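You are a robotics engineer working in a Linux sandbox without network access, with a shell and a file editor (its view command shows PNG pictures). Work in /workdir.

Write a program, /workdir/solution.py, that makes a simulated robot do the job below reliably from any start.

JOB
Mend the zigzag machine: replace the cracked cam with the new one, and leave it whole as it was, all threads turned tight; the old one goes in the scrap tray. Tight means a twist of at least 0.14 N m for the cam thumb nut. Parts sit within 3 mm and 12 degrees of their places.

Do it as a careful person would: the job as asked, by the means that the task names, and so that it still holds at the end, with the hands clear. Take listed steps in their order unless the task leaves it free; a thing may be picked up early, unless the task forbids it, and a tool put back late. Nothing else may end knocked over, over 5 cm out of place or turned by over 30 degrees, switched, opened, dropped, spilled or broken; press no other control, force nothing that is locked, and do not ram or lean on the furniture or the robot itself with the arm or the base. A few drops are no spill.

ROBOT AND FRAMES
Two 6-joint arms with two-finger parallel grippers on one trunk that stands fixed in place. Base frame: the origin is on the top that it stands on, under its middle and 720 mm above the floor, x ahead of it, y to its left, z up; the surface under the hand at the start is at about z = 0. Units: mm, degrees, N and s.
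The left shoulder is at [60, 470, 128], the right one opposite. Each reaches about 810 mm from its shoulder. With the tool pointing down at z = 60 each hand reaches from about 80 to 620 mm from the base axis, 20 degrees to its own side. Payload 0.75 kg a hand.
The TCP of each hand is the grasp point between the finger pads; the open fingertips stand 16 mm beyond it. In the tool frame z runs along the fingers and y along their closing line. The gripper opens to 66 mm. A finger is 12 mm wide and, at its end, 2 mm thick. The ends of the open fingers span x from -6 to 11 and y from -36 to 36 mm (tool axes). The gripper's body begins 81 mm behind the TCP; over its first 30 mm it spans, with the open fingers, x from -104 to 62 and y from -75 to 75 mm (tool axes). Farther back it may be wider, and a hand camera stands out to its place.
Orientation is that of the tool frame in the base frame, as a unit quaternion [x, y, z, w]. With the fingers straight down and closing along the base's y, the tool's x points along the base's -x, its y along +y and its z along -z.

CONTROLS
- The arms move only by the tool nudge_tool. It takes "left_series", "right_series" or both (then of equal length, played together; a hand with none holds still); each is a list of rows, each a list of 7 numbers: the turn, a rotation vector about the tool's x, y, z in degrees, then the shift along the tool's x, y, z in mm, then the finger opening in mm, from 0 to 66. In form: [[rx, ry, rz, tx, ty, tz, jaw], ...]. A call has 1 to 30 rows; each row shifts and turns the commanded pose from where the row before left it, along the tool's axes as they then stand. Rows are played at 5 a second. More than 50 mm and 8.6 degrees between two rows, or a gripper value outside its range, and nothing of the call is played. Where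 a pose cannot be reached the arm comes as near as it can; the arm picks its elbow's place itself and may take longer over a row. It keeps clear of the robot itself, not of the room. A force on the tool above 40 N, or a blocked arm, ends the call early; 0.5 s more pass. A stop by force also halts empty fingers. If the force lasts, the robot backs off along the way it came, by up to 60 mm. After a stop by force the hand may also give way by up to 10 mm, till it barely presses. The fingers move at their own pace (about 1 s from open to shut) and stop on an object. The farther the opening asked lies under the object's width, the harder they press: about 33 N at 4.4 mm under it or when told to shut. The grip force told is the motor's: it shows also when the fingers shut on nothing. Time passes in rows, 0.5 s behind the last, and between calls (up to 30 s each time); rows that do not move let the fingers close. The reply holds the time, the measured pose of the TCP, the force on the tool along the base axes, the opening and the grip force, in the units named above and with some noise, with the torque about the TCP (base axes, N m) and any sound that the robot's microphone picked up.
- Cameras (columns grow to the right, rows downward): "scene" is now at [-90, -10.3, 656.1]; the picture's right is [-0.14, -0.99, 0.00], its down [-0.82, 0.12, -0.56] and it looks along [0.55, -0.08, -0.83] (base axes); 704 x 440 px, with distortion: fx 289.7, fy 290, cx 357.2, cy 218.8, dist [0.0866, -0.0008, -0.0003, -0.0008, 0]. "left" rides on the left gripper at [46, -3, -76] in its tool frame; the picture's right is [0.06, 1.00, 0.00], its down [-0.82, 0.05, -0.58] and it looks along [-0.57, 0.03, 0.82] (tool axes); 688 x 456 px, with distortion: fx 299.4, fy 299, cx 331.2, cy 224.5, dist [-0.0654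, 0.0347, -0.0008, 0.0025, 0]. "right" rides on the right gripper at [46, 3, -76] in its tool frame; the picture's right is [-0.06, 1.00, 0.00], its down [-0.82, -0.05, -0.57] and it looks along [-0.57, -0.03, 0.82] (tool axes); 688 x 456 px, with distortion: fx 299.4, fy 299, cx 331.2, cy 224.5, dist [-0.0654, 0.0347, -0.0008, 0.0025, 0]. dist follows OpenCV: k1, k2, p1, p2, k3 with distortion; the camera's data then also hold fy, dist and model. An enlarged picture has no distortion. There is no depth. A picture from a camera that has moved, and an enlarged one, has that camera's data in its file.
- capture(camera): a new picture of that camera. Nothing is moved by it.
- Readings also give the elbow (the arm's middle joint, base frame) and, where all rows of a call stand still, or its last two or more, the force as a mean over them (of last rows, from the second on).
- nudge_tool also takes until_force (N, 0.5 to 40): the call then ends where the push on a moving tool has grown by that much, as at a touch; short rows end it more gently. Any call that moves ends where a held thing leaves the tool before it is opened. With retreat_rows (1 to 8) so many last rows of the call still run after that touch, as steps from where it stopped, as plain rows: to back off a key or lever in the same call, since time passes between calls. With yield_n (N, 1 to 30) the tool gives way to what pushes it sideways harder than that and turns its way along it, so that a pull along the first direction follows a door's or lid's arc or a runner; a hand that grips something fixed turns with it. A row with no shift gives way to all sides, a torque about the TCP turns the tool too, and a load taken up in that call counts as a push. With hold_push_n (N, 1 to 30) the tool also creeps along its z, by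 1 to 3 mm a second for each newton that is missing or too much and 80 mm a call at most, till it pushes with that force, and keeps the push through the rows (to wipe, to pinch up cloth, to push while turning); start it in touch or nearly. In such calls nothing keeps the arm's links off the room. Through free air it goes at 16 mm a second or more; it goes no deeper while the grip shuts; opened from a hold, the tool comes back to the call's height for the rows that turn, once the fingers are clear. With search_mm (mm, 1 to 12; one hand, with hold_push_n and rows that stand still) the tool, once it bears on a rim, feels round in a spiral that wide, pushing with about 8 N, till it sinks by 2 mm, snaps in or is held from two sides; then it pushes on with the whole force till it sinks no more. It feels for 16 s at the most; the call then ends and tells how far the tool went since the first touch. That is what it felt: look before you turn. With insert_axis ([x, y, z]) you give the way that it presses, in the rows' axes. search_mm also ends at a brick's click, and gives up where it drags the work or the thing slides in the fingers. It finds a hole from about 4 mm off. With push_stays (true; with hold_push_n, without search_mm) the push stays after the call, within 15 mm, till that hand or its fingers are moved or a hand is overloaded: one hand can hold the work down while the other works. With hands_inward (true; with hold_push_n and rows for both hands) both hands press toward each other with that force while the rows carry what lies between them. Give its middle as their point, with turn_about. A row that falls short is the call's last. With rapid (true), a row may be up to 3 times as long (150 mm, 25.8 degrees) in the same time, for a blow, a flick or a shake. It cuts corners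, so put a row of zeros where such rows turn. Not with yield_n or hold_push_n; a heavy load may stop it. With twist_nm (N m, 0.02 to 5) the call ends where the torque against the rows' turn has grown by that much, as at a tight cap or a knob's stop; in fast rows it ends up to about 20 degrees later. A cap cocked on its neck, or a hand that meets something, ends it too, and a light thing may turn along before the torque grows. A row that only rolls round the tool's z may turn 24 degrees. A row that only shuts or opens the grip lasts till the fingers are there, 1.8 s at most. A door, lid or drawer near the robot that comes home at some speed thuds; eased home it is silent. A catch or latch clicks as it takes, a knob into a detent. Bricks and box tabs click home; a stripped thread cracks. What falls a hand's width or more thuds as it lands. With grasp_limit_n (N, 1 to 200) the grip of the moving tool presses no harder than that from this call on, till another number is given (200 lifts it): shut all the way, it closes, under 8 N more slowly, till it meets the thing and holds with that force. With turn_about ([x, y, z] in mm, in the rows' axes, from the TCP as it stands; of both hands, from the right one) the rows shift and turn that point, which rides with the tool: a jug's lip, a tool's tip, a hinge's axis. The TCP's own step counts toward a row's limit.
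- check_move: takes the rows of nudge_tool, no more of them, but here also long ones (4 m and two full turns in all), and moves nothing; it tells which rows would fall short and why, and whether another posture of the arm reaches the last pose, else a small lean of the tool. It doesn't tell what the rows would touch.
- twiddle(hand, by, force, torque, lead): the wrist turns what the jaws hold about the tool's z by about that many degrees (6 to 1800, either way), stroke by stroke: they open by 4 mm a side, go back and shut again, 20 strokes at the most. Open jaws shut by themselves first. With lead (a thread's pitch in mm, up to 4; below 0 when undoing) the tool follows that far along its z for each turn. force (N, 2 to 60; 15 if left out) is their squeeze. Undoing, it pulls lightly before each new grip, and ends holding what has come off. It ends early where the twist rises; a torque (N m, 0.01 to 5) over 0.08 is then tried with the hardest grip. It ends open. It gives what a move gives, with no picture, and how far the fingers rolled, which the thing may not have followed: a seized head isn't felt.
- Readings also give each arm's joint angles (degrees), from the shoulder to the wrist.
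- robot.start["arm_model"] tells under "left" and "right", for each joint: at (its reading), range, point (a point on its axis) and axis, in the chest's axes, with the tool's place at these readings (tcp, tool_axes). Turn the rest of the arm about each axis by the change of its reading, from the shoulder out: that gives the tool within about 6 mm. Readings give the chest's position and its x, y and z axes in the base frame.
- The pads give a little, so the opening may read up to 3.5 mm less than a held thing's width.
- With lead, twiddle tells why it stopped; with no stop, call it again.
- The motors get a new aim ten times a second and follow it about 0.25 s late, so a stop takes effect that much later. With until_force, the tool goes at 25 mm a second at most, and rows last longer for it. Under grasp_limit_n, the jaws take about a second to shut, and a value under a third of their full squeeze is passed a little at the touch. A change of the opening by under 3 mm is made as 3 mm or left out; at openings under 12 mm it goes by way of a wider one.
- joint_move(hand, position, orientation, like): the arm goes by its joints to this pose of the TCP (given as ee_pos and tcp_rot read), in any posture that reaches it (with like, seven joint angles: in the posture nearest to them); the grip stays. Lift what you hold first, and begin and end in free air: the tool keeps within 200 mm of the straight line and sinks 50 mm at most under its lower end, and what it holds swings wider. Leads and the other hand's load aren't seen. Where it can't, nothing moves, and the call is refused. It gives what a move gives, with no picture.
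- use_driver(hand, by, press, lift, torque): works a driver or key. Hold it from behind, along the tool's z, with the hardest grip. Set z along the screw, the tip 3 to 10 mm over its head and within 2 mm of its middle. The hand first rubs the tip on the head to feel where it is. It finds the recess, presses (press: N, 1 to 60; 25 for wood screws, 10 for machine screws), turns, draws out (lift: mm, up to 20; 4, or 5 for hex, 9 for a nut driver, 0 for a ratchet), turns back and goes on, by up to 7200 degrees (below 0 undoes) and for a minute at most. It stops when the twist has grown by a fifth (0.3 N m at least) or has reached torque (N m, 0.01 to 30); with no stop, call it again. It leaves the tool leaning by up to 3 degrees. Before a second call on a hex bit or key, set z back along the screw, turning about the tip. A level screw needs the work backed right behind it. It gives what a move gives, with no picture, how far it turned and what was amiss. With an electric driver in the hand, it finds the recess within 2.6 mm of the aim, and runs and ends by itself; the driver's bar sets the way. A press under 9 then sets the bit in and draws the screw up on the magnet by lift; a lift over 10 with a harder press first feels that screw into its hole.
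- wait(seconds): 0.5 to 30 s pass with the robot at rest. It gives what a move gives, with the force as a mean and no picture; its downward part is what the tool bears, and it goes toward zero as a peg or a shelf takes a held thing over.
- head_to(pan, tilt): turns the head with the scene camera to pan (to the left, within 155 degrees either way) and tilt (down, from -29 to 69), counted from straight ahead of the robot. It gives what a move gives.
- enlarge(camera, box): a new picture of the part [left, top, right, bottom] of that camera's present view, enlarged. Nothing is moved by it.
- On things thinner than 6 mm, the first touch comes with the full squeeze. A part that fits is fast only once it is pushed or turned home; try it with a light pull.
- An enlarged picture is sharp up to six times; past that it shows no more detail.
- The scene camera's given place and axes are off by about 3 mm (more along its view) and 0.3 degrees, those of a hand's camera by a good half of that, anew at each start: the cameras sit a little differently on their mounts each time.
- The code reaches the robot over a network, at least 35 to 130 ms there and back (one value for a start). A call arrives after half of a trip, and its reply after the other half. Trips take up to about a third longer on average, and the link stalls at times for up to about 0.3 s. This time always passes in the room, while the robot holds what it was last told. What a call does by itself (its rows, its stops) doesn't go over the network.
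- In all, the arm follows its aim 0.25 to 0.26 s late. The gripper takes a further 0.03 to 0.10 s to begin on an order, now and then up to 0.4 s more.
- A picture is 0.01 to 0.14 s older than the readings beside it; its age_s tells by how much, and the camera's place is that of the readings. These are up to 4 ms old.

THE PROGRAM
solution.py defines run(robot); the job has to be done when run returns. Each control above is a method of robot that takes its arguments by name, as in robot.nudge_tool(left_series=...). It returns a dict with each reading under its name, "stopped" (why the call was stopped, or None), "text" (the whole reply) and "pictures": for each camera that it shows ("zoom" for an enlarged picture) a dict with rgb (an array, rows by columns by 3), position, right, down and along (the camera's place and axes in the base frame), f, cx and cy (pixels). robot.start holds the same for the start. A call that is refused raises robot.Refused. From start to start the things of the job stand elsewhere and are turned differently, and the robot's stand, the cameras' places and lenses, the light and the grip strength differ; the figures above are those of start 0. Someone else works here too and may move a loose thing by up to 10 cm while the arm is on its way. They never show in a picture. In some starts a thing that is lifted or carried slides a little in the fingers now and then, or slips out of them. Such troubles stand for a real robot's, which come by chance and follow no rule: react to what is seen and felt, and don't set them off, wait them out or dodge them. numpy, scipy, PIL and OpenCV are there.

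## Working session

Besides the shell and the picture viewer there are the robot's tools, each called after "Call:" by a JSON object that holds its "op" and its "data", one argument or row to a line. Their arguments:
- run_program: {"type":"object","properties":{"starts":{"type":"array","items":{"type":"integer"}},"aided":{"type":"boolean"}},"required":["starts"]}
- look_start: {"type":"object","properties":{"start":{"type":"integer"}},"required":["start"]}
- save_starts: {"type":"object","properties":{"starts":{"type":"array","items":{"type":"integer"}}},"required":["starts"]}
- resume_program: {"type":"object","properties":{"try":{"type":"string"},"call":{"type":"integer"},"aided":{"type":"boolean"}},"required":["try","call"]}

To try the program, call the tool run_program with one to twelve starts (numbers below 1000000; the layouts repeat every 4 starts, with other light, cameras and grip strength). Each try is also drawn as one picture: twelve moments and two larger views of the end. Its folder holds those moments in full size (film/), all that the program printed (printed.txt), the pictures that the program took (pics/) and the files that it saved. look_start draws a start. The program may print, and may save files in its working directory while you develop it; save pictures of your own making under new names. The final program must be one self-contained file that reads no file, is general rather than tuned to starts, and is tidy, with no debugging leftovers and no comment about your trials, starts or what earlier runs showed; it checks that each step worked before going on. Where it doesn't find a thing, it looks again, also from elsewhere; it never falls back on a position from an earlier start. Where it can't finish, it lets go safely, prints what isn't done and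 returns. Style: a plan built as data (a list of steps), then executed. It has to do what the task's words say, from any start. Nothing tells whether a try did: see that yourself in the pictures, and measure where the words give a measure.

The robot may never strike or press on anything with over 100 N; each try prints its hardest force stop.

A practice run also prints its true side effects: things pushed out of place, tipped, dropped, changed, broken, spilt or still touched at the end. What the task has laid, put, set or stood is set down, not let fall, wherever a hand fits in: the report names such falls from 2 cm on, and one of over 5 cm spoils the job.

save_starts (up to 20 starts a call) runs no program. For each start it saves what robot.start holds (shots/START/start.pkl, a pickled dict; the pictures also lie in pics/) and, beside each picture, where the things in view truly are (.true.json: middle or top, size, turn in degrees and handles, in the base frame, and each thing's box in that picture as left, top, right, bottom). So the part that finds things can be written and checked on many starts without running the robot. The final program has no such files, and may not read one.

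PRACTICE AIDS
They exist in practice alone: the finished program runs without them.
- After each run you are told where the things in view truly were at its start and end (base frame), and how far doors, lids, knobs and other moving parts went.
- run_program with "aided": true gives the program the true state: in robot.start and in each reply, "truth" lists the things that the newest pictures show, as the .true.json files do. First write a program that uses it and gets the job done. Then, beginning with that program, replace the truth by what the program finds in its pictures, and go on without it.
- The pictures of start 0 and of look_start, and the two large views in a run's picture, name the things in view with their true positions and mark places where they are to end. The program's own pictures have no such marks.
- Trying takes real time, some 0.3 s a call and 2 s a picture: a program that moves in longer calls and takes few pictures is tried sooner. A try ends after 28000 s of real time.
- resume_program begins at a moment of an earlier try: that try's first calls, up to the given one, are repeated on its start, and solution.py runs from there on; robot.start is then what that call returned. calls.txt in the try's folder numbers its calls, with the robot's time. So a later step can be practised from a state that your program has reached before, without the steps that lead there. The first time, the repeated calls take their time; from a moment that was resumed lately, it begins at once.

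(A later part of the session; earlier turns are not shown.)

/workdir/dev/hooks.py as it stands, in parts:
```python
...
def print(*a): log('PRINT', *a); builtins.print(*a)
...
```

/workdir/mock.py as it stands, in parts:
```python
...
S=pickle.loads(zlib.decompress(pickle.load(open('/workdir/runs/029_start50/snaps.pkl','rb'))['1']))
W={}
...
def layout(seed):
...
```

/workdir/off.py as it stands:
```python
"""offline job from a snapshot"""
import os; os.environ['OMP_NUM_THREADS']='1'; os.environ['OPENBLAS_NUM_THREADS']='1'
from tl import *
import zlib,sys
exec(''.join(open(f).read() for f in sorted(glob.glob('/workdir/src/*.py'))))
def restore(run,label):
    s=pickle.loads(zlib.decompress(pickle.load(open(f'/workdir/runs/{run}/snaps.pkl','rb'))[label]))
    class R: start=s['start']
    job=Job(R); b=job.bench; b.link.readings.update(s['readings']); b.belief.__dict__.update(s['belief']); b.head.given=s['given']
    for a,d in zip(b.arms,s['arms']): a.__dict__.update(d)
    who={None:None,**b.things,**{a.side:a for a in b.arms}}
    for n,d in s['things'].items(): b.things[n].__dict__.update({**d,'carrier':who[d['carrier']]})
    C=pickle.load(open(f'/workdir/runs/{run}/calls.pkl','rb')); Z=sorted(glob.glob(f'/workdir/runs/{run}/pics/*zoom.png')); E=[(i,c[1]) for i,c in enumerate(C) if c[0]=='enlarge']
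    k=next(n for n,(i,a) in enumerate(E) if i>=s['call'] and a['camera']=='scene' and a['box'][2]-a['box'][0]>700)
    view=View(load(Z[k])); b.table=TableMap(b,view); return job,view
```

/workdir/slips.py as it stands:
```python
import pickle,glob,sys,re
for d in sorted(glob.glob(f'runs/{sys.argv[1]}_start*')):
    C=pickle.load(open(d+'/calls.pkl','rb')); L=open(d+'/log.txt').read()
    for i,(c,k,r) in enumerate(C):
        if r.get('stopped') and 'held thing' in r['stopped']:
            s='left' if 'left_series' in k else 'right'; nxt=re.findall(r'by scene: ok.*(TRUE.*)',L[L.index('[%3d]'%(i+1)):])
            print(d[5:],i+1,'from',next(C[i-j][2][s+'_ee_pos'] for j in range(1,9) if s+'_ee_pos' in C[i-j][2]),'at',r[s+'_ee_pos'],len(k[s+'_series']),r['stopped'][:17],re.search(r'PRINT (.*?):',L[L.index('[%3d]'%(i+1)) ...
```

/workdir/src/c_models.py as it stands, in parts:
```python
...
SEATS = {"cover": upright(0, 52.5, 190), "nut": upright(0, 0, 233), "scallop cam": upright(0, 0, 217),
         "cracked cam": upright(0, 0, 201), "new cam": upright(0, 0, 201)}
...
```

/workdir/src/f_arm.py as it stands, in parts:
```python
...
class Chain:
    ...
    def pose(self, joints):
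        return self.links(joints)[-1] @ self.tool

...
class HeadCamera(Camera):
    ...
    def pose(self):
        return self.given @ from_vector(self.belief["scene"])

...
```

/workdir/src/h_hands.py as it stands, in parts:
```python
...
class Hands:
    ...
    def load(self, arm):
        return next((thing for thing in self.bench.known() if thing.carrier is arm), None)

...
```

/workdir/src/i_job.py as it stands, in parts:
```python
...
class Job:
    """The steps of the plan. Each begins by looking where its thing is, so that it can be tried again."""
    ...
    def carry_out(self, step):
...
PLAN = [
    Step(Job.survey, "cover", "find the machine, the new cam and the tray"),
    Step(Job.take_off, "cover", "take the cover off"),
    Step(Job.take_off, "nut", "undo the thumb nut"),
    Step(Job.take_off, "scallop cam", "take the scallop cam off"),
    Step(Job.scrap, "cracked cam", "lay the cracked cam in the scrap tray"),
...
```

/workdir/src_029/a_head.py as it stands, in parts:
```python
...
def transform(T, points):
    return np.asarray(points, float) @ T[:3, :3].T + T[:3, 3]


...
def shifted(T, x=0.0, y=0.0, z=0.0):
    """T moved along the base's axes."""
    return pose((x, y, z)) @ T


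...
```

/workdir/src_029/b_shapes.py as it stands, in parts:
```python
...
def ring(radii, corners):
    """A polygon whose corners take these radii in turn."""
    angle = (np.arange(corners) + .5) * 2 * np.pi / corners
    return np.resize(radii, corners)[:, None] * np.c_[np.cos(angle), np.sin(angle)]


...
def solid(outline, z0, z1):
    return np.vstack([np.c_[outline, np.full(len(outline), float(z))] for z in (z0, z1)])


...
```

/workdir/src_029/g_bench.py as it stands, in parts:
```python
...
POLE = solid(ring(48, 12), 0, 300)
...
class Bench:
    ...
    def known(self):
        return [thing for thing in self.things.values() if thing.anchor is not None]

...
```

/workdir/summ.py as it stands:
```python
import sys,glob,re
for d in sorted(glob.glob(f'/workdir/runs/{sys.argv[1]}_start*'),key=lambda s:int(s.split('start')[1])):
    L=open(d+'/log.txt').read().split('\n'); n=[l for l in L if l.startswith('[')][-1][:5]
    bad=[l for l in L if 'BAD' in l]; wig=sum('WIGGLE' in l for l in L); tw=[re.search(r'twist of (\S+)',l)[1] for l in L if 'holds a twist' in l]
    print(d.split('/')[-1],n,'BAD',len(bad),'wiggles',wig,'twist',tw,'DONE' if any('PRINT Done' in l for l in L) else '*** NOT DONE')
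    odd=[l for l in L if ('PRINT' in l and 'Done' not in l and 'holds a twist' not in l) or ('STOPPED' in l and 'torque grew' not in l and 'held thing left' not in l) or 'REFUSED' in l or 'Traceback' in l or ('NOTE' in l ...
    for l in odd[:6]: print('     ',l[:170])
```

Call:
{"op": "run_program", "data": {
  "starts": [91,92,93,94,95,96,97,98,99,100,101,102],
  "aided": true
}}

```text
start 91: the program ran to its end; ended at 705 s after 500 calls; force stops 0; side effects: none; picture: runs/036_start91/film.png
truly, at the start (base frame, mm): new cam middle [165.0, 320.0, 8.0], turned -65.0 degrees; top cover middle [195.0, 57.0, 230.0], turned -90.0 degrees; scrap tray top [145.0, -260.0, 4.0], turned -90.0 degrees; leaflet middle [427.0, -336.0, 133.0], turned -93.0 degrees; fabric bolt middle [360.0, -800.0, 203.0], turned -91.0 degrees; scrap tray middle [145.0, -260.0, 13.0], turned -90.0 degrees
truly, at the end (base frame, mm): top cover middle [196.0, 57.0, 230.0], turned -90.0 degrees; cracked cam middle [148.0, -255.0, 12.0], turned -110.0 degrees; scrap tray top [145.0, -260.0, 4.0], turned -90.0 degrees; leaflet middle [427.0, -336.0, 133.0], turned -93.0 degrees; fabric bolt middle [360.0, -800.0, 203.0], turned -91.0 degrees; scrap tray middle [145.0, -260.0, 13.0], turned -90.0 degrees
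the nut holds a twist of 0.21 N m
Done: the new cam is in, the machine is whole and the cracked cam lies in the tray.

start 92: the program ran to its end; ended at 748 s after 493 calls; force stops 0; side effects: none; picture: runs/036_start92/film.png
truly, at the start (base frame, mm): new cam middle [165.0, 320.0, 8.0], turned -65.0 degrees; top cover middle [195.0, 57.0, 230.0], turned -90.0 degrees; scrap tray top [145.0, -260.0, 4.0], turned -90.0 degrees; leaflet middle [411.0, -307.0, 133.0], turned -86.0 degrees; fabric bolt middle [360.0, -800.0, 203.0], turned -91.0 degrees; scrap tray middle [145.0, -260.0, 13.0], turned -90.0 degrees
truly, at the end (base frame, mm): top cover middle [195.0, 57.0, 230.0], turned -90.0 degrees; cracked cam middle [148.0, -258.0, 12.0], turned -111.0 degrees; scrap tray top [145.0, -260.0, 4.0], turned -90.0 degrees; leaflet middle [411.0, -307.0, 133.0], turned -86.0 degrees; fabric bolt middle [360.0, -800.0, 203.0], turned -91.0 degrees; scrap tray middle [145.0, -260.0, 13.0], turned -90.0 degrees
the nut holds a twist of 0.22 N m
put the cover back: the cover is not where it was
Done: the new cam is in, the machine is whole and the cracked cam lies in the tray.

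start 93: the program ran to its end; ended at 713 s after 481 calls; force stops 0; side effects: none; picture: runs/036_start93/film.png
truly, at the start (base frame, mm): new cam middle [165.0, 320.0, 8.0], turned -65.0 degrees; top cover middle [195.0, 57.0, 230.0], turned -90.0 degrees; scrap tray top [145.0, -260.0, 4.0], turned -90.0 degrees; leaflet middle [425.0, -315.0, 133.0], turned -81.0 degrees; fabric bolt middle [360.0, -800.0, 203.0], turned -91.0 degrees; scrap tray middle [145.0, -260.0, 13.0], turned -90.0 degrees
truly, at the end (base frame, mm): top cover middle [195.0, 57.0, 230.0], turned -90.0 degrees; cracked cam middle [147.0, -257.0, 12.0], turned -112.0 degrees; scrap tray top [145.0, -260.0, 4.0], turned -90.0 degrees; leaflet middle [425.0, -315.0, 133.0], turned -81.0 degrees; fabric bolt middle [360.0, -800.0, 203.0], turned -91.0 degrees; scrap tray middle [145.0, -260.0, 13.0], turned -90.0 degrees
the nut holds a twist of 0.25 N m
put the cover back: the left arm was stopped: stopped in row 6 (left hand): the held thing left the tool; the commanded pose is now the measured one
Done: the new cam is in, the machine is whole and the cracked cam lies in the tray.

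start 94: the program ran to its end; ended at 738 s after 481 calls; force stops 0; side effects: none; picture: runs/036_start94/film.png
truly, at the start (base frame, mm): new cam middle [165.0, 320.0, 8.0], turned -65.0 degrees; top cover middle [195.0, 57.0, 230.0], turned -90.0 degrees; scrap tray top [145.0, -260.0, 4.0], turned -90.0 degrees; leaflet middle [464.0, -315.0, 133.0], turned -74.0 degrees; fabric bolt middle [360.0, -800.0, 203.0], turned -91.0 degrees; scrap tray middle [145.0, -260.0, 13.0], turned -90.0 degrees
truly, at the end (base frame, mm): top cover middle [195.0, 57.0, 230.0], turned -90.0 degrees; cracked cam middle [151.0, -257.0, 12.0], turned -111.0 degrees; scrap tray top [145.0, -260.0, 4.0], turned -90.0 degrees; leaflet middle [464.0, -315.0, 133.0], turned -74.0 degrees; fabric bolt middle [360.0, -800.0, 203.0], turned -91.0 degrees; scrap tray middle [145.0, -260.0, 13.0], turned -90.0 degrees
the nut holds a twist of 0.27 N m
Done: the new cam is in, the machine is whole and the cracked cam lies in the tray.

start 95: the program ran to its end; ended at 717 s after 493 calls; force stops 0; side effects: none; picture: runs/036_start95/film.png
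truly, at the start (base frame, mm): new cam middle [165.0, 320.0, 8.0], turned -65.0 degrees; top cover middle [195.0, 57.0, 230.0], turned -90.0 degrees; scrap tray top [145.0, -260.0, 4.0], turned -90.0 degrees; leaflet middle [427.0, -336.0, 133.0], turned -93.0 degrees; fabric bolt middle [360.0, -800.0, 203.0], turned -91.0 degrees; scrap tray middle [145.0, -260.0, 13.0], turned -90.0 degrees
truly, at the end (base frame, mm): top cover middle [196.0, 57.0, 230.0], turned -90.0 degrees; cracked cam middle [148.0, -255.0, 12.0], turned -110.0 degrees; scrap tray top [145.0, -260.0, 4.0], turned -90.0 degrees; leaflet middle [427.0, -336.0, 133.0], turned -93.0 degrees; fabric bolt middle [360.0, -800.0, 203.0], turned -91.0 degrees; scrap tray middle [145.0, -260.0, 13.0], turned -90.0 degrees
the nut holds a twist of 0.22 N m
Done: the new cam is in, the machine is whole and the cracked cam lies in the tray.

start 96: the program ran to its end; ended at 708 s after 487 calls; force stops 0; side effects: none; picture: runs/036_start96/film.png
truly, at the start (base frame, mm): new cam middle [165.0, 320.0, 8.0], turned -65.0 degrees; top cover middle [195.0, 57.0, 230.0], turned -90.0 degrees; scrap tray top [145.0, -260.0, 4.0], turned -90.0 degrees; leaflet middle [411.0, -307.0, 133.0], turned -86.0 degrees; fabric bolt middle [360.0, -800.0, 203.0], turned -91.0 degrees; scrap tray middle [145.0, -260.0, 13.0], turned -90.0 degrees
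truly, at the end (base frame, mm): top cover middle [195.0, 58.0, 230.0], turned -90.0 degrees; cracked cam middle [148.0, -257.0, 12.0], turned -111.0 degrees; scrap tray top [145.0, -260.0, 4.0], turned -90.0 degrees; leaflet middle [411.0, -307.0, 133.0], turned -86.0 degrees; fabric bolt middle [360.0, -800.0, 203.0], turned -91.0 degrees; scrap tray middle [145.0, -260.0, 13.0], turned -90.0 degrees
the nut holds a twist of 0.28 N m
Done: the new cam is in, the machine is whole and the cracked cam lies in the tray.

start 97: the program ran to its end; ended at 721 s after 470 calls; force stops 0; side effects: none; picture: runs/036_start97/film.png
truly, at the start (base frame, mm): new cam middle [165.0, 320.0, 8.0], turned -65.0 degrees; top cover middle [195.0, 57.0, 230.0], turned -90.0 degrees; scrap tray top [145.0, -260.0, 4.0], turned -90.0 degrees; leaflet middle [425.0, -315.0, 133.0], turned -81.0 degrees; fabric bolt middle [360.0, -800.0, 203.0], turned -91.0 degrees; scrap tray middle [145.0, -260.0, 13.0], turned -90.0 degrees
truly, at the end (base frame, mm): top cover middle [195.0, 57.0, 230.0], turned -90.0 degrees; cracked cam middle [148.0, -257.0, 12.0], turned -111.0 degrees; scrap tray top [145.0, -260.0, 4.0], turned -90.0 degrees; leaflet middle [425.0, -315.0, 133.0], turned -81.0 degrees; fabric bolt middle [360.0, -800.0, 203.0], turned -91.0 degrees; scrap tray middle [145.0, -260.0, 13.0], turned -90.0 degrees
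the nut holds a twist of 0.31 N m
Done: the new cam is in, the machine is whole and the cracked cam lies in the tray.

start 98: the program ran to its end; ended at 717 s after 472 calls; force stops 0; side effects: none; picture: runs/036_start98/film.png
truly, at the start (base frame, mm): new cam middle [165.0, 320.0, 8.0], turned -65.0 degrees; top cover middle [195.0, 57.0, 230.0], turned -90.0 degrees; scrap tray top [145.0, -260.0, 4.0], turned -90.0 degrees; leaflet middle [464.0, -315.0, 133.0], turned -74.0 degrees; fabric bolt middle [360.0, -800.0, 203.0], turned -91.0 degrees; scrap tray middle [145.0, -260.0, 13.0], turned -90.0 degrees
truly, at the end (base frame, mm): top cover middle [196.0, 57.0, 230.0], turned -90.0 degrees; cracked cam middle [150.0, -258.0, 12.0], turned -112.0 degrees; scrap tray top [145.0, -260.0, 4.0], turned -90.0 degrees; leaflet middle [464.0, -315.0, 133.0], turned -74.0 degrees; fabric bolt middle [360.0, -800.0, 203.0], turned -91.0 degrees; scrap tray middle [145.0, -260.0, 13.0], turned -90.0 degrees
the nut holds a twist of 0.21 N m
Done: the new cam is in, the machine is whole and the cracked cam lies in the tray.

start 99: the program ran to its end; ended at 736 s after 498 calls; force stops 0; side effects: none; picture: runs/036_start99/film.png
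truly, at the start (base frame, mm): new cam middle [165.0, 320.0, 8.0], turned -65.0 degrees; top cover middle [195.0, 57.0, 230.0], turned -90.0 degrees; scrap tray top [145.0, -260.0, 4.0], turned -90.0 degrees; leaflet middle [427.0, -336.0, 133.0], turned -93.0 degrees; fabric bolt middle [360.0, -800.0, 203.0], turned -91.0 degrees; scrap tray middle [145.0, -260.0, 13.0], turned -90.0 degrees
truly, at the end (base frame, mm): top cover middle [195.0, 58.0, 230.0], turned -90.0 degrees; cracked cam middle [148.0, -255.0, 12.0], turned -111.0 degrees; scrap tray top [145.0, -260.0, 4.0], turned -90.0 degrees; leaflet middle [427.0, -336.0, 133.0], turned -93.0 degrees; fabric bolt middle [360.0, -800.0, 203.0], turned -91.0 degrees; scrap tray middle [145.0, -260.0, 13.0], turned -90.0 degrees
the nut holds a twist of 0.29 N m
Done: the new cam is in, the machine is whole and the cracked cam lies in the tray.

start 100: the program ran to its end; ended at 699 s after 458 calls; force stops 0; side effects: none; picture: runs/036_start100/film.png
truly, at the start (base frame, mm): new cam middle [165.0, 320.0, 8.0], turned -65.0 degrees; top cover middle [195.0, 57.0, 230.0], turned -90.0 degrees; scrap tray top [145.0, -260.0, 4.0], turned -90.0 degrees; leaflet middle [411.0, -307.0, 133.0], turned -86.0 degrees; fabric bolt middle [360.0, -800.0, 203.0], turned -91.0 degrees; scrap tray middle [145.0, -260.0, 13.0], turned -90.0 degrees
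truly, at the end (base frame, mm): top cover middle [195.0, 57.0, 230.0], turned -90.0 degrees; cracked cam middle [148.0, -255.0, 12.0], turned -111.0 degrees; scrap tray top [145.0, -260.0, 4.0], turned -90.0 degrees; leaflet middle [411.0, -307.0, 133.0], turned -86.0 degrees; fabric bolt middle [360.0, -800.0, 203.0], turned -91.0 degrees; scrap tray middle [145.0, -260.0, 13.0], turned -90.0 degrees
the nut holds a twist of 0.32 N m
Done: the new cam is in, the machine is whole and the cracked cam lies in the tray.

start 101: the program ran to its end; ended at 714 s after 466 calls; force stops 0; side effects: none; picture: runs/036_start101/film.png
truly, at the start (base frame, mm): new cam middle [165.0, 320.0, 8.0], turned -65.0 degrees; top cover middle [195.0, 57.0, 230.0], turned -90.0 degrees; scrap tray top [145.0, -260.0, 4.0], turned -90.0 degrees; leaflet middle [425.0, -315.0, 133.0], turned -81.0 degrees; fabric bolt middle [360.0, -800.0, 203.0], turned -91.0 degrees; scrap tray middle [145.0, -260.0, 13.0], turned -90.0 degrees
truly, at the end (base frame, mm): top cover middle [195.0, 58.0, 230.0], turned -90.0 degrees; cracked cam middle [148.0, -256.0, 12.0], turned -111.0 degrees; scrap tray top [145.0, -260.0, 4.0], turned -90.0 degrees; leaflet middle [425.0, -315.0, 133.0], turned -81.0 degrees; fabric bolt middle [360.0, -800.0, 203.0], turned -91.0 degrees; scrap tray middle [145.0, -260.0, 13.0], turned -90.0 degrees
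the nut holds a twist of 0.28 N m
Done: the new cam is in, the machine is whole and the cracked cam lies in the tray.

start 102: the program ran to its end; ended at 720 s after 485 calls; force stops 0; side effects: none; picture: runs/036_start102/film.png
truly, at the start (base frame, mm): new cam middle [165.0, 320.0, 8.0], turned -65.0 degrees; top cover middle [195.0, 57.0, 230.0], turned -90.0 degrees; scrap tray top [145.0, -260.0, 4.0], turned -90.0 degrees; leaflet middle [464.0, -315.0, 133.0], turned -74.0 degrees; fabric bolt middle [360.0, -800.0, 203.0], turned -91.0 degrees; scrap tray middle [145.0, -260.0, 13.0], turned -90.0 degrees
truly, at the end (base frame, mm): top cover middle [196.0, 57.0, 230.0], turned -90.0 degrees; cracked cam middle [147.0, -258.0, 12.0], turned -112.0 degrees; scrap tray top [145.0, -260.0, 4.0], turned -90.0 degrees; leaflet middle [464.0, -315.0, 133.0], turned -74.0 degrees; fabric bolt middle [360.0, -800.0, 203.0], turned -91.0 degrees; scrap tray middle [145.0, -260.0, 13.0], turned -90.0 degrees
the nut holds a twist of 0.26 N m
Done: the new cam is in, the machine is whole and the cracked cam lies in the tray.
```

```bash
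cd /workdir && python3 summ.py 036; for r in $(ls runs | cut -c1-3 | sort -u | tail -22); do python3 slips.py $r 2>/dev/null; done; ls runs | cut -c1-3 | sort | uniq -c | tail -22 | tr '\n' ' '
```

```text
036_start91 [500] BAD 0 wiggles 0 twist ['0.21'] DONE
036_start92 [493] BAD 4 wiggles 1 twist ['0.22'] DONE
      [443] PRINT put the cover back: the cover is not where it was
036_start93 [481] BAD 3 wiggles 2 twist ['0.25'] DONE
      [436] NOTE nudge_tool {} | stopped in row 6 (left hand): the held thing left the tool; the commanded pose is now the measured one
      [436] PRINT put the cover back: the left arm was stopped: stopped in row 6 (left hand): the held thing left the tool; the commanded pose is now the measured one
036_start94 [481] BAD 0 wiggles 2 twist ['0.27'] DONE
036_start95 [493] BAD 0 wiggles 0 twist ['0.22'] DONE
036_start96 [487] BAD 0 wiggles 0 twist ['0.28'] DONE
036_start97 [470] BAD 0 wiggles 1 twist ['0.31'] DONE
036_start98 [472] BAD 0 wiggles 2 twist ['0.21'] DONE
036_start99 [498] BAD 1 wiggles 0 twist ['0.29'] DONE
036_start100 [458] BAD 0 wiggles 0 twist ['0.32'] DONE
036_start101 [466] BAD 0 wiggles 0 twist ['0.28'] DONE
036_start102 [485] BAD 1 wiggles 1 twist ['0.26'] DONE
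022_start4 393 from [199.9, 3.1, 250.0] at [211.3, 4.4, 249.2] 14 stopped in row 12 screw the thumb nut on tight
023_start10 400 from [193.6, 2.3, 255.8] at [204.5, 5.7, 256.4] 17 stopped in row 7  screw the thumb nut on tight
023_start5 384 from [192.2, -2.2, 253.1] at [205.7, 6.7, 252.6] 24 stopped in row 16 screw the thumb nut on tight
023_start6 393 from [191.5, 0.7, 254.1] at [205.8, -1.5, 257.7] 18 stopped in row 16 screw the thumb nut on tight
023_start7 31 from [195.8, 53.7, 273.5] at [195.3, 55.7, 313.4] 15 stopped in row 8  take the cover off
023_start8 399 from [203.4, 0.5, 246.7] at [211.8, -1.1, 249.7] 11 stopped in row 7  screw the thumb nut on tight
026_start23 477 from [477.0, 453.1, 100.0] at [477.7, 454.5, 187.1] 30 stopped in row 4  put the cover back
026_start23 497 from [479.4, 453.3, 80.6] at [477.6, 452.9, 101.5] 6 stopped in row 6  put the cover back
026_start28 150 from [332.0, 488.9, 174.3] at [331.6, 483.4, 53.2] 7 stopped in row 7  take the scallop cam off
026_start32 114 from [197.9, 1.3, 260.3] at [197.5, 2.2, 266.1] 3 stopped in row 3  undo the thumb nut
026_start32 144 from [193.2, -0.3, 256.1] at [183.9, -4.6, 257.3] 14 stopped in row 7  undo the thumb nut
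026_start33 317 from [355.2, 383.4, 18.6] at [356.1, 383.7, 39.7] 6 stopped in row 6  screw the thumb nut on tight
029_start38 445 from [477.0, 446.7, 100.7] at [476.5, 447.0, 314.3] 30 stopped in row 10 put the cover back
029_start54 447 from [559.7, 424.0, 100.4] at [556.3, 422.7, 230.7] 30 stopped in row 6  put the cover back
029_start56 454 from [527.4, 437.0, 79.1] at [526.9, 437.6, 97.3] 6 stopped in row 6  put the cover back
032_start71 30 from [195.2, 54.7, 274.6] at [195.4, 55.8, 316.0] 15 stopped in row 8  take the cover off
032_start79 218 from [194.6, 0.6, 245.9] at [194.1, 2.4, 271.0] 8 stopped in row 5  take the scallop cam off
034_start82 32 from [192.3, 57.9, 275.9] at [192.0, 59.5, 348.5] 15 stopped in row 15 take the cover off
036_start93 436 from [501.1, 432.0, 82.6] at [501.7, 431.8, 102.2] 6 stopped in row 6  put the cover back
      1 015       1 016       1 017       1 018       1 019       1 020       1 021       2 022       6 023       1 024      12 025      12 026      12 027       6 028      12 029       1 030      12 031      12 032       1 033       8 034       6 035      12 036 
```

```bash
cd /workdir && sed -n '78,200p' mock.py; cat src/e_belief.py; grep -h "is not where it was" runs/0[23]*/printed.txt | sort | uniq -c
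```

```text
    e=sys.exc_info()[2]; where='/'.join(f.name for f in traceback.extract_tb(e)[1:]) if e else ''
    if 'twist' not in a[0]: W['said'].append(' '.join(a)+' @'+where)
off.print=_p
def layout(seed):
    r=np.random.default_rng(seed); sh=np.array([[60,470],[60,-470]])
    while True:
        m=upright(r.uniform(160,300),r.uniform(-220,140),0,r.uniform(-25,25)) if seed else upright(195,5); s=r.choice([1,1,-1]) if seed else 1
        cam=upright(*((m[0,3]-30+r.uniform(-60,100),m[1,3]+50+s*r.uniform(240,330)) if seed else (165,320)),0,r.uniform(0,360)); tray=upright(*((m[0,3]-50+r.uniform(-50,100),m[1,3]+50-s*r.uniform(290,360)) if seed else (145,-260)),0,r.uniform(-25,25)*bool(seed))
        ly=r.choice([-1,1])*r.uniform(280,380) if seed else -315; leaf=transform(upright(r.uniform(400,480),ly,0,np.sign(ly)*r.uniform(-10,20)),np.vstack([solid(box(-75,75,-190,190),0,0),solid(box(55,60,-190,190),265,265)]))
        if 0<seed<1000:
            G=upright(195+r.uniform(-30,70),5+r.uniform(-70,70),0,r.uniform(-15,15))@upright(-195,-5); j=lambda a=25:r.uniform(-a,a); m=G@upright(195,5); s=r.choice([1,1,-1])
            cam=G@upright(165+j(),57+s*263+j(),0,r.uniform(0,360)); tray=G@upright(145+j(),57-s*317+j(),0,j(15))
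            leaf=transform(upright(r.uniform(400,480),-s*r.uniform(290,350),0,-s*r.uniform(-10,20)),np.vstack([solid(box(-75,75,-190,190),0,0),solid(box(55,60,-190,190),265,265)]))
        B=[transform(m,solid(box(-85,85,-125,225),0,50)),transform(cam,solid(box(-35,35,-35,35),0,50)),transform(tray,solid(box(-55,55,-65,65),0,50)),leaf,POLE]+[solid(ring(118,12),0,50)+[*q,0] for q in sh]
        H=[cv2.convexHull(np.float32(b[:,:2])) for b in B]
        if all(cv2.intersectConvexConvex(a,b)[0]==0 for i,a in enumerate(H) for b in H[:i]) and min(np.linalg.norm(sh-m[:2,3],axis=1))<500: return m,cam,tray,leaf
def one(seed):
    m,cam,tray,leaf=layout(seed); W.update({'cover':m@SEATS['cover'],'new cam':cam,'tray':tray,'leaflet':leaf,'notes':set(),'said':[],'moves':[],'travel':False})
    class R: start=S['start']
    job=W['job']=Job(R); ok=True
    try:
        for st in PLAN:
            W['step']=st.text
            if not job.carry_out(st): ok=False; break
    except Exception: ok=False; W['said'].append(traceback.format_exc()[-400:])
    f=lambda T:f'({T[0,3]:.0f},{T[1,3]:.0f},{yaw_of(T):.0f})'
    return f"{seed:3d} {'ok  ' if ok else 'FAIL'} m{f(m)} cam{f(cam)} tray{f(tray)} leaf{leaf.mean(0)[:2].round()} {sorted(W['notes'])} {' '.join(W['moves']) if os.environ.get('M') else ''}"+''.join('\n        '+s for s in list(dict.fromkeys(W['said'][:]))[:int(os.environ.get('N',1))])
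if __name__=='__main__':
    seeds=range(*map(int,sys.argv[1].split(':'))) if ':' in sys.argv[1] else map(int,sys.argv[1].split(','))
    for l in mp.Pool(2).imap(one,seeds): builtins.print(l,flush=True)

# ---------------------------------------------------------------------------- what the robot believes

class Belief:
    """One Kalman filter over named blocks of corrections: to the cameras, the arms and the things."""

    def __init__(self):
        self.span, self.x, self.P = {}, np.zeros(0), np.zeros((0, 0))

    def __getitem__(self, name):
        return self.x[self.span[name]]

    def forget(self, name, sigma, keep=0.0):
        """Lets a block fall back to zero with this spread, wholly or in part."""
        if name not in self.span:
            self.span[name] = slice(len(self.x), len(self.x) + len(sigma))
            self.x, self.P = np.pad(self.x, (0, len(sigma))), np.pad(self.P, (0, len(sigma)))
        block = self.span[name]
        self.x[block] *= keep
        self.P[block] *= keep
        self.P[:, block] *= keep
        self.loosen(name, np.sqrt(1 - keep ** 2) * np.array(sigma))

    def loosen(self, name, sigma):
        self.P[self.span[name], self.span[name]] += np.diag(np.square(sigma))

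    def spread(self, measure):
        """The derivative of the pose measure() by the corrections, and that pose's covariance."""
        now = self.x

        def trial(x):
            self.x = x
            return measure()

        J = derivative(trial, now)
        self.x = now
        return J, J @ self.P @ J.T + .1 ** 2 * np.eye(6)

    def learn(self, measure, fit):
        """Takes in a fit that began at measure() with the covariance of spread(measure)."""
        before = self.x
        for _ in range(3):
            J, S = self.spread(measure)
            miss = to_vector(inverse(measure()) @ fit.pose) + J @ (self.x - before)
            self.x = before + self.P @ J.T @ np.linalg.solve(S, miss)
        gain = fit.information @ np.linalg.inv(np.eye(6) + S @ fit.information)
        self.P = self.P - self.P @ J.T @ gain @ J @ self.P
        self.P = (self.P + self.P.T) / 2


class Thing:
    """A thing that stands on the table (no carrier), sits on another thing or is held by an arm."""

    def __init__(self, belief, name, shape, body, grip=None):
        self.belief, self.name, self.shape, self.body, self.grip = belief, name, shape, body, grip
        self.carrier, self.anchor, self.last_seen = None, None, None
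        self.height = max(part[:, 2].max() for part in body)

    def put(self, carrier, anchor, sigma):
        self.carrier, self.anchor = carrier, anchor
        self.belief.forget(self.name, sigma)

    def lose(self):
        if self.anchor is not None:
            self.last_seen = self.top()
        self.carrier, self.anchor = None, None

    def local(self):
        return self.anchor @ from_vector(self.belief[self.name])

    def pose(self):
        return self.carrier.pose() @ self.local() if self.carrier else self.local()

    def top(self):
        return transform(self.pose(), [0, 0, self.height])

      1 FAILED the cracked cam is not where it was
      1 FAILED the scallop cam is not where it was
      6 fit the new cam: the new cam is not where it was
      1 lay the cracked cam in the scrap tray: the cracked cam is not where it was
      1 lay the cracked cam in the scrap tray: the tray is not where it was
      1 put the cover back: the cover is not where it was
      3 put the scallop cam back: the scallop cam is not where it was
      3 screw the thumb nut on tight: the nut is not where it was
      1 take the cover off: the cover is not where it was
```

```bash
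cd /workdir && cat > /tmp/mv.py <<'EOF'
import pickle,glob,numpy as np
for d in sorted(glob.glob('runs/02[5-9]_*')+glob.glob('runs/03[2-6]_*')):
    try: C=pickle.load(open(d+'/calls.pkl','rb'))
    except: continue
    P=open(d+'/printed.txt').read()
    if 'not where it was' not in P: continue
    last={}
    for i,(c,k,r) in enumerate(C):
        for t in r.get('truth',[]):
            if 'centre' not in t: continue
            n=t['name']; p=np.array(t['centre'])
            if n in last:
                q,yaw,j,tilt=last[n]
                if p[2]<45 and abs(q[2]-p[2])<1.5 and np.linalg.norm(p-q)>12: print(d[5:],n,j,i,q,'->',p,'dist',np.linalg.norm(p-q).round(),'turn',t['yaw']-yaw)
            last[n]=(p,t['yaw'],i,t['tilt'])
EOF
python3 /tmp/mv.py
```

```text
025_start19 new cam 219 220 [165. 320.   8.] -> [216. 330.   8.] dist 52.0 turn 2.0
026_start25 cam thumb nut 302 303 [366. 380.   6.] -> [406. 436.   6.] dist 69.0 turn 1.0
027_start38 new cam 224 225 [165. 320.   8.] -> [ 65. 326.   8.] dist 100.0 turn 0.0
027_start44 scallop cam 263 264 [336. 482.   8.] -> [267. 536.   8.] dist 88.0 turn -8.0
028_start2 cam thumb nut 121 122 [-1059.  -701.  -709.] -> [-1652. -1089.  -709.] dist 709.0 turn -182.0
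029_start47 cam thumb nut 320 321 [369. 387.   6.] -> [284. 439.   6.] dist 100.0 turn -2.0
029_start50 cam thumb nut 339 340 [365. 381.   6.] -> [273. 375.   6.] dist 92.0 turn 4.0
029_start52 new cam 206 207 [165. 320.   8.] -> [185. 272.   8.] dist 52.0 turn 0.0
032_start79 new cam 366 367 [165. 320.   8.] -> [250. 271.   8.] dist 98.0 turn 1.0
032_start80 scallop cam 258 259 [336. 476.   8.] -> [391. 465.   8.] dist 56.0 turn 0.0
035_start84 new cam 205 206 [165. 320.   8.] -> [ 85. 324.   8.] dist 80.0 turn -4.0
035_start87 new cam 219 220 [165. 320.   8.] -> [225. 283.   8.] dist 70.0 turn 0.0
035_start87 new cam 220 221 [225. 283.   8.] -> [236. 276.   8.] dist 13.0 turn -1.0
036_start92 top cover 312 313 [483. 448.  40.] -> [436. 489.  40.] dist 62.0 turn 0.0
```

```bash
cd /workdir && cat > mover.py <<'EOF'
"""dry run with one thing displaced before the step that needs it"""
from mock import *
import copy
STEP={'tray':4,'new cam':5,'scallop cam':6,'nut':7,'cover':8}
def case(a):
    name,d,ang=a; m,cam,tray,leaf=layout(0); W.update({'cover':m@SEATS['cover'],'new cam':cam,'tray':tray,'leaflet':leaf,'notes':set(),'said':[],'moves':[],'travel':False})
    class R: start=S['start']
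    job=W['job']=Job(R); ok=True; b=job.bench
    try:
        for i,st in enumerate(PLAN):
            W['step']=st.text
            if i==STEP[name]:
                t=b.things[name]; t.anchor=shifted(t.anchor,d*np.cos(np.radians(ang)),d*np.sin(np.radians(ang))); p=t.pose()[:2,3]
                mine=cv2.convexHull(np.float32(transform(t.pose(),np.vstack(t.body))[:,:2]))
                others=[leaf,POLE]+[solid(ring(112,12),0,50)+[60,y,0] for y in(470,-470)]+[transform(o.pose(),np.vstack(o.body)) for o in b.known() if o is not t and o.carrier is None]
                if any(cv2.intersectConvexConvex(mine,cv2.convexHull(np.float32(o[:,:2])))[0]>0 for o in others) or not(-40<p[0]<640 and abs(p[1])<620): return f'{a} overlap'
                W['moves']=[]
            if not job.carry_out(st): ok=False; break
            if i>STEP[name]: break
    except Exception: ok=False; W['said'].append(traceback.format_exc()[-400:])
    return f"{a} {p.round()} {'ok  ' if ok else 'FAIL'} {sorted(W['notes'])} {' '.join(W['moves'][:2])} {list(dict.fromkeys(W['said']))[:2]}"
if __name__=='__main__':
    for l in mp.Pool(2).imap(case,[(n,d,a) for n in (sys.argv[1:] or STEP) for d in(60,100) for a in range(0,360,30)]): builtins.print(l,flush=True)
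EOF
python3 mover.py > /tmp/mover.txt; grep -c " ok " /tmp/mover.txt; grep -c overlap /tmp/mover.txt; grep -v "overlap\|ok   \[\] .* \[\]$" /tmp/mover.txt | cut -c1-260
```

```text
Still running in the background as job /tmp/bash_jobs.1000/940ecfb7b648 (pid 10761).
```

```bash
cd /workdir && cat src/b_shapes.py src/d_vision.py
```

```text
# ---------------------------------------------------------------------------- shapes

# Weights of red, green and blue that are larger just inside an edge than just outside it.
BRIGHT, DARK = (.33, .34, .33), (-.33, -.34, -.33)
NOT_BLUE, CREAM = (1.5, -.9, -.6), (1, 0, -.6)
RED, ORANGE, YELLOW, BLUE = (1, -.6, -.4), (1, -.7, 0), (.7, .2, -1), (-.7, -.7, .8)


def box(x0, x1, y0, y1):
    return np.array([[x0, y0], [x1, y0], [x1, y1], [x0, y1]], float)


def ring(radii, corners):
    """A polygon whose corners take these radii in turn."""
    angle = (np.arange(corners) + .5) * 2 * np.pi / corners
    return np.resize(radii, corners)[:, None] * np.c_[np.cos(angle), np.sin(angle)]


def pointer(base, tip, half_width):
    corners = np.array([[base, -half_width], [tip, 0], [base, half_width]], float)
    return corners if tip > base else corners[::-1]


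def solid(outline, z0, z1):
    return np.vstack([np.c_[outline, np.full(len(outline), float(z))] for z in (z0, z1)])


class Edges:
    """Sample points round an upright prism whose outline runs anticlockwise.

    counts: points for each side. depth: how far inside and outside an edge its colours hold.
    lenience: how much an edge counts whose colours go against the cue. rounding: of the top and bottom edges.
    """

    def __init__(self, outline, z0, z1, cue, depth, counts=(1,), lenience=0.0, rounding=(0, 0), margin=0.0,
                 weight=1.0, far_only=False):
        points, along = [], []
        for i, (a, b) in enumerate(zip(outline, np.roll(outline, -1, 0))):
            n, way = counts[i % len(counts)], unit(b - a)
            a, b = a + margin * way, b - margin * way
            points += [a + (b - a) * (k + .5) / n for k in range(n)]
            along += [way] * n
        self.points, self.along = np.c_[points, np.zeros(len(points))], np.c_[along, np.zeros(len(points))]
        self.out = np.cross(self.along, [0, 0, 1])
        self.z0, self.z1, self.cue, self.depth, self.lenience = z0, z1, cue, depth, lenience
        self.rounding, self.weight, self.far_only = rounding, weight, far_only

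    def seen_from(self, eye):
        """The points of the outline as it shows from there, and which of them are to be used."""
        facing = ((eye - self.points) * self.out).sum(1, keepdims=True) > 0
        radius = np.where(facing, self.rounding[1], self.rounding[0])
        core = self.points - radius * self.out + np.where(facing, self.z0 + radius, self.z1 - radius) * [0, 0, 1]
        across = unit(np.cross(self.along, eye - core))
        across *= np.sign((across * self.out).sum(1, keepdims=True))
        return core + radius * across, ~(facing[:, 0] & self.far_only)


class Lines:
    """Sample points on straight edges, each given as (start, end, outward direction)."""

    def __init__(self, lines, cue, depth, count):
        share = (np.arange(count)[:, None] + .5) / count
        lines = np.array(lines, float)
        self.points = np.vstack([a + (b - a) * share for a, b, _ in lines])
        self.along = np.repeat(unit(lines[:, 1] - lines[:, 0]), count, 0)
        self.out = np.repeat(lines[:, 2], count, 0)
        self.cue, self.depth, self.weight, self.lenience = cue, depth, 1.0, 0.0

    def seen_from(self, eye):
        return self.points, np.ones(len(self.points), bool)


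# ---------------------------------------------------------------------------- fitting shapes to pictures

class View:
    """An undistorted picture; points are given in the camera's axes."""

    def __init__(self, picture):
        self.rgb = picture["rgb"].astype(np.float32)
        self.soft = cv2.GaussianBlur(self.rgb, (0, 0), 1.5)
        self.f, self.centre = picture["f"], np.array([picture["cx"], picture["cy"]])
        self.given = camera_pose(picture)
        self.hidden = np.zeros(self.rgb.shape[:2], np.uint8)

    def pixels(self, points):
        return self.f * points[..., :2] / np.maximum(points[..., 2:], 1) + self.centre

    def ray(self, pixel):
        return np.r_[(pixel - self.centre) / self.f, 1]

    def hide(self, points, border=2.0):
        """Marks the convex hull of these points as hidden."""
        ahead = points[:, 2] > 30
        if ahead.any():
            a, b = points[ahead, None], points[None, ~ahead]
            cuts = a + (b - a) * (a[..., 2:] - 30) / (a[..., 2:] - b[..., 2:])
            pixels = self.pixels(np.vstack([points[ahead], cuts.reshape(-1, 3)]))
            hull = cv2.convexHull(pixels.astype(np.int32))
            cv2.fillConvexPoly(self.hidden, hull, 1)
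            cv2.polylines(self.hidden, [hull], True, 1, int(2 * border) + 1)

    def shows(self, pixels):
        height, width = self.hidden.shape
        u, v = np.moveaxis(np.round(pixels).astype(int), -1, 0)
        inside = (u > 3) & (u < width - 4) & (v > 3) & (v < height - 4)
        return inside & (self.hidden[np.clip(v, 0, height - 1), np.clip(u, 0, width - 1)] == 0)


def camera_pose(picture):
    axes = np.array([picture[k] for k in ("right", "down", "along")], float).T
    return pose(picture["position"], Rotation.from_matrix(axes).as_matrix())


def colours(image, pixels):
    pixels = pixels.astype(np.float32)
    return cv2.remap(image, pixels[..., 0], pixels[..., 1], cv2.INTER_LINEAR, borderMode=cv2.BORDER_REPLICATE)


def strength(change, cue, lenience):
    """How much a change of colour speaks for an edge."""
    agreement = (change * cue).sum(-1)
    return np.where(lenience > 0, np.maximum(agreement, lenience * np.linalg.norm(change, axis=-1)), agreement)


class Samples:
    """The edge points of a shape that face a camera, given the shape's pose in the camera's axes."""

    def __init__(self, shape, T):
        eye, rows = inverse(T)[:3, 3], []
        for number, edges in enumerate(shape):
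            points, shown = edges.seen_from(eye)
            same = np.tile([*edges.cue, edges.depth, edges.weight, edges.lenience, number], (len(points), 1))
            rows.append(np.c_[points, edges.along, edges.out, same, np.arange(len(points))][shown])
        table = np.vstack(rows)
        self.points, self.along, self.out, self.cue = (table[:, k:k + 3] for k in (0, 3, 6, 9))
        self.depth, self.weight, self.lenience = table[:, 12:15].T
        self.group, self.number = table[:, 15].astype(int), table[:, 16].astype(int)


def contrast_score(view, samples, poses, spread):
    """For each pose, how well the colours on the two sides of the edges agree with the shape."""
    step = spread * samples.depth[:, None] * samples.out
    sides = [view.pixels(np.einsum("kij,nj->kni", poses[:, :3, :3], samples.points + sign * step) + poses[:, None, :3, 3])
             for sign in (-1, 1)]
    inner, outer = (colours(view.soft, side) for side in sides)
    contrast = strength(inner - outer, samples.cue, samples.lenience) / (15 + (inner + outer).mean(-1) / 2)
    return (np.clip(contrast / .3, -.5, 1) * view.shows(sides[0]) * view.shows(sides[1])) @ samples.weight


def rough_pose(view, shape, T, covariance, random, count=1200):
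    """Cross-entropy search round T; gives the best step in the shape's own axes."""
    samples, weights = Samples(shape, T), np.linalg.inv(covariance)
    mean, scatter = np.zeros(6), 1.5 * covariance
    for spread in (1, 1, 1, .8, .7, .5, .4):
        steps = mean + random.standard_normal((count, 6)) @ np.linalg.cholesky(scatter).T
        poses = np.tile(np.eye(4), (count, 1, 1))
        poses[:, :3, :3], poses[:, :3, 3] = Rotation.from_rotvec(steps[:, 3:], degrees=True).as_matrix(), steps[:, :3]
        score = sum(contrast_score(view, samples, T @ poses, k * spread) for k in (1, .4)) - .3 * ((steps @ weights) * steps).sum(1)
        best = steps[np.argsort(-score)[:40]]
        mean, scatter = best[:15].mean(0), 1.3 * np.cov(best.T) + .1 * scatter
    return mean


def nearest_edges(view, samples, T, reach):
    """Searches across each edge point: which show, which were found, and the offsets and normals."""
    at = view.pixels(transform(T, samples.points))
    along = unit(view.pixels(transform(T, samples.points + .1 * samples.along)) - at + 1e-9)
    normal = along[:, ::-1] * [1, -1]
    outward = view.pixels(transform(T, samples.points + .1 * samples.out)) - at
    normal *= np.where((outward * normal).sum(1) < 0, -1, 1)[:, None]
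    offsets = np.arange(-reach - 3, reach + 3.1, .5)
    line = at[:, None] + normal[:, None] * offsets[:, None]
    profile = np.mean([colours(view.rgb, line + k * along[:, None]) for k in (-1, 0, 1)], 0)
    slope = strength(-2 * ndimage.gaussian_filter1d(profile, 1.8, axis=1, order=1), samples.cue[:, None], samples.lenience[:, None])
    peak = (slope >= np.roll(slope, 1, 1)) & (slope > np.roll(slope, -1, 1)) & (abs(offsets) <= reach)
    merit = peak * slope * np.exp(-.5 * (offsets / (.8 * reach)) ** 2)
    row, k = np.arange(len(at)), np.clip(merit.argmax(1), 1, len(offsets) - 2)
    a, b, c = slope[row, k - 1], slope[row, k], slope[row, k + 1]
    offset = offsets[k] + np.clip(.25 * (a - c) / np.minimum(a - 2 * b + c, -1e-6), -.5, .5)
    shown = view.shows(at + 2 * normal) & view.shows(at - 2 * normal) & (transform(T, samples.points)[:, 2] > 20)
    return shown, shown & peak[row, k] & (b > .8 + .015 * profile.mean((1, 2))), offset, normal


class Fit:
    """A shape's pose in the camera's axes, refined from a guess with a given covariance.

    step leads from the guess to the pose; information is what the picture alone tells of it;
    support is the share of the edge points in sight that lie on an edge.
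    """

    def __init__(self, view, shape, guess, covariance, step):
        weights = np.linalg.inv(covariance)
        for reach in (9, 6, 4, 3, 3, 2.5):
            T = guess @ from_vector(step)
            samples = Samples(shape, T)
            shown, found, offset, normal = nearest_edges(view, samples, T, reach)
            X = transform(T, samples.points)
            pull = (view.f / X[:, 2:] * np.c_[normal, -(normal * X[:, :2]).sum(1) / X[:, 2]]) @ T[:3, :3]
            J = np.c_[pull, np.radians(np.cross(samples.points, pull))]
            change = np.zeros(6)
            for _ in range(6):
                trust = found * samples.weight / (1 + ((offset - J @ change) / (reach / 3)) ** 2) ** 2
                self.information = J.T @ (J * trust[:, None])
                change = np.linalg.solve(self.information + weights, J.T @ (trust * offset) - weights @ step)
            step = to_vector(from_vector(step) @ from_vector(change))
        close = found & (abs(offset - J @ change) < 1.5)
        self.step, self.pose = step, guess @ from_vector(step)
        self.count = close.sum()
        self.support = (close @ samples.weight) / max(shown @ samples.weight, 1)
        self.shares = [close[samples.group == k].sum() / max(shown[samples.group == k].sum(), 1) for k in range(len(shape))]
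        self.merit = close @ samples.weight - .5 * step @ weights @ step
        self.good = self.support > .55 and self.count >= 14 and step @ weights @ step < 40


def fit_shape(view, shape, guess, covariance):
    """The best fit from the guess itself and, where that is loose or fits badly, from searches round it."""
    random = np.random.default_rng(0)
    fits = [Fit(view, shape, guess, covariance, np.zeros(6))]
    loose = view.f * np.sqrt(np.trace(covariance[:3, :3])) / np.linalg.norm(guess[:3, 3]) > 6
    for attempt in range(3):
        if max(fit.support for fit in fits) < .75 or (loose and attempt == 0):
            fits.append(Fit(view, shape, guess, covariance, rough_pose(view, shape, guess, covariance, random)))
    return max(fits, key=lambda fit: fit.merit)


def best_places(view, shape, camera, places, apart, count):
    """Of these upright poses (x, y, z, yaw), the few separate ones at which the shape suits the picture best."""
    poses = np.tile(np.eye(4), (len(places), 1, 1))
    poses[:, :3, 3], poses[:, :3, :3] = places[:, :3], Rotation.from_euler("z", places[:, 3:], degrees=True).as_matrix()
    poses, scores = inverse(camera) @ poses, np.zeros(len(places))
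    patch = np.unique(places // (150, 150, 1, 20), axis=0, return_inverse=True)[1].ravel()
    for members in (np.flatnonzero(patch == k) for k in range(patch.max() + 1)):
        samples = Samples(shape, poses[members[len(members) // 2]])
        samples.lenience *= places[0, 2] > 0  # against the table, the colours have to follow their cue
        scores[members] = contrast_score(view, samples, poses[members], 1) / samples.weight.sum()
    best = []
    while len(best) < count and scores.max() > .15:
        best.append(places[scores.argmax()])
        scores[np.linalg.norm(places[:, :2] - best[-1][:2], axis=1) < apart] = 0
    return best


def grid(*axes):
    return np.stack(np.meshgrid(*axes, indexing="ij"), -1).reshape(-1, len(axes)).astype(float)
```

```bash
cat /tmp/bash_jobs.1000/940ecfb7b648/stdout; cd /workdir; grep "new cam\|tray" /tmp/mover.txt | cut -c1-120
```

```text
98
22
('new cam', 60, 240) [135. 268.] ok   ['hand hits pole in fit the new cam'] l12>(195,5) l12>(195,5) []
('new cam', 60, 270) [165. 260.] ok   [] l24>(284,496) l12>(195,5) ['fit the new cam: the new cam had to be moved to a handier place first @put_on/fetch']
('new cam', 60, 300) [195. 268.] ok   ['hand hits pole in fit the new cam'] l12>(195,5) l12>(195,5) []
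('new cam', 60, 330) [217. 290.] ok   ['hand hits pole in fit the new cam'] l12>(195,5) l12>(195,5) []
('new cam', 100, 330) [252. 270.] ok   ['hand hits pole in fit the new cam'] l12>(195,5) l12>(195,5) []
('nut', 60, 30) [416. 430.] ok   [] l12>(332,384) l0>(195,5) ['screw the thumb nut on tight: the nut had to be moved to a handier place first @screw_on/start_thread/fetch']
('nut', 60, 60) [394. 452.] ok   [] l12>(332,384) l0>(195,5) ['screw the thumb nut on tight: the nut had to be moved to a handier place first @screw_on/start_thread/fetch']
('nut', 100, 0) [464. 400.] ok   [] l24>(364,400) l0>(195,5) ['screw the thumb nut on tight: the nut had to be moved to a handier place first @screw_on/start_thread/fetch']
('nut', 100, 90) [364. 500.] ok   [] l24>(364,400) l0>(195,5) ['screw the thumb nut on tight: the nut had to be moved to a handier place first @screw_on/start_thread/fetch']
('tray', 60, 0) [ 205. -260.] ok   [] r12>(205,-260) l12>(195,5) []
('tray', 60, 30) [ 197. -230.] ok   [] r12>(197,-230) l12>(195,5) []
('tray', 60, 60) [ 175. -208.] ok   [] r12>(175,-208) l12>(195,5) []
('tray', 60, 90) [ 145. -200.] ok   [] r12>(145,-200) l12>(195,5) []
('tray', 60, 120) [ 115. -208.] ok   [] r12>(115,-208) l12>(195,5) []
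('tray', 60, 150) [  93. -230.] ok   [] r12>(93,-230) l12>(195,5) []
('tray', 60, 180) [  85. -260.] ok   [] r12>(85,-260) l12>(195,5) []
('tray', 60, 210) [  93. -290.] ok   [] r12>(93,-290) l12>(195,5) []
('tray', 60, 240) overlap
('tray', 60, 270) overlap
('tray', 60, 300) [ 175. -312.] ok   [] r12>(175,-312) l12>(195,5) []
('tray', 60, 330) [ 197. -290.] ok   [] r12>(197,-290) l12>(195,5) []
('tray', 100, 0) [ 245. -260.] ok   [] r12>(245,-260) l12>(195,5) []
('tray', 100, 30) [ 232. -210.] ok   [] r12>(232,-210) l12>(195,5) []
('tray', 100, 60) overlap
('tray', 100, 90) overlap
('tray', 100, 120) overlap
('tray', 100, 150) [  58. -210.] ok   [] r12>(58,-210) l12>(195,5) []
('tray', 100, 180) [  45. -260.] ok   [] r12>(45,-260) l12>(195,5) []
('tray', 100, 210) overlap
('tray', 100, 240) overlap
('tray', 100, 270) overlap
('tray', 100, 300) overlap
('tray', 100, 330) [ 232. -310.] ok   [] r12>(232,-310) l12>(195,5) []
('new cam', 60, 0) [225. 320.] ok   [] l0>(195,5) l12>(195,5) []
('new cam', 60, 30) [217. 350.] ok   [] l12>(195,5) l12>(195,5) []
('new cam', 60, 60) [195. 372.] ok   [] l0>(195,5) l12>(195,5) []
('new cam', 60, 90) [165. 380.] ok   [] l0>(195,5) l12>(195,5) []
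('new cam', 60, 120) overlap
('new cam', 60, 150) overlap
('new cam', 60, 180) [105. 320.] ok   [] l0>(195,5) l12>(195,5) []
('new cam', 60, 210) [113. 290.] ok   [] l0>(195,5) l12>(195,5) []
('new cam', 60, 240) [135. 268.] ok   ['hand hits pole in fit the new cam'] l12>(195,5) l12>(195,5) []
('new cam', 60, 270) [165. 260.] ok   [] l24>(284,496) l12>(195,5) ['fit the new cam: the new cam had to be moved to a h
('new cam', 60, 300) [195. 268.] ok   ['hand hits pole in fit the new cam'] l12>(195,5) l12>(195,5) []
('new cam', 60, 330) [217. 290.] ok   ['hand hits pole in fit the new cam'] l12>(195,5) l12>(195,5) []
('new cam', 100, 0) [265. 320.] ok   [] l0>(195,5) l12>(195,5) []
('new cam', 100, 30) overlap
('new cam', 100, 60) [215. 407.] ok   [] l0>(195,5) l12>(195,5) []
('new cam', 100, 90) overlap
('new cam', 100, 120) overlap
('new cam', 100, 150) overlap
('new cam', 100, 180) [ 65. 320.] ok   [] l0>(195,5) l12>(195,5) []
('new cam', 100, 210) [ 78. 270.] ok   [] l12>(195,5) l12>(195,5) []
('new cam', 100, 240) overlap
('new cam', 100, 270) overlap
('new cam', 100, 300) overlap
('new cam', 100, 330) [252. 270.] ok   ['hand hits pole in fit the new cam'] l12>(195,5) l12>(195,5) []
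```

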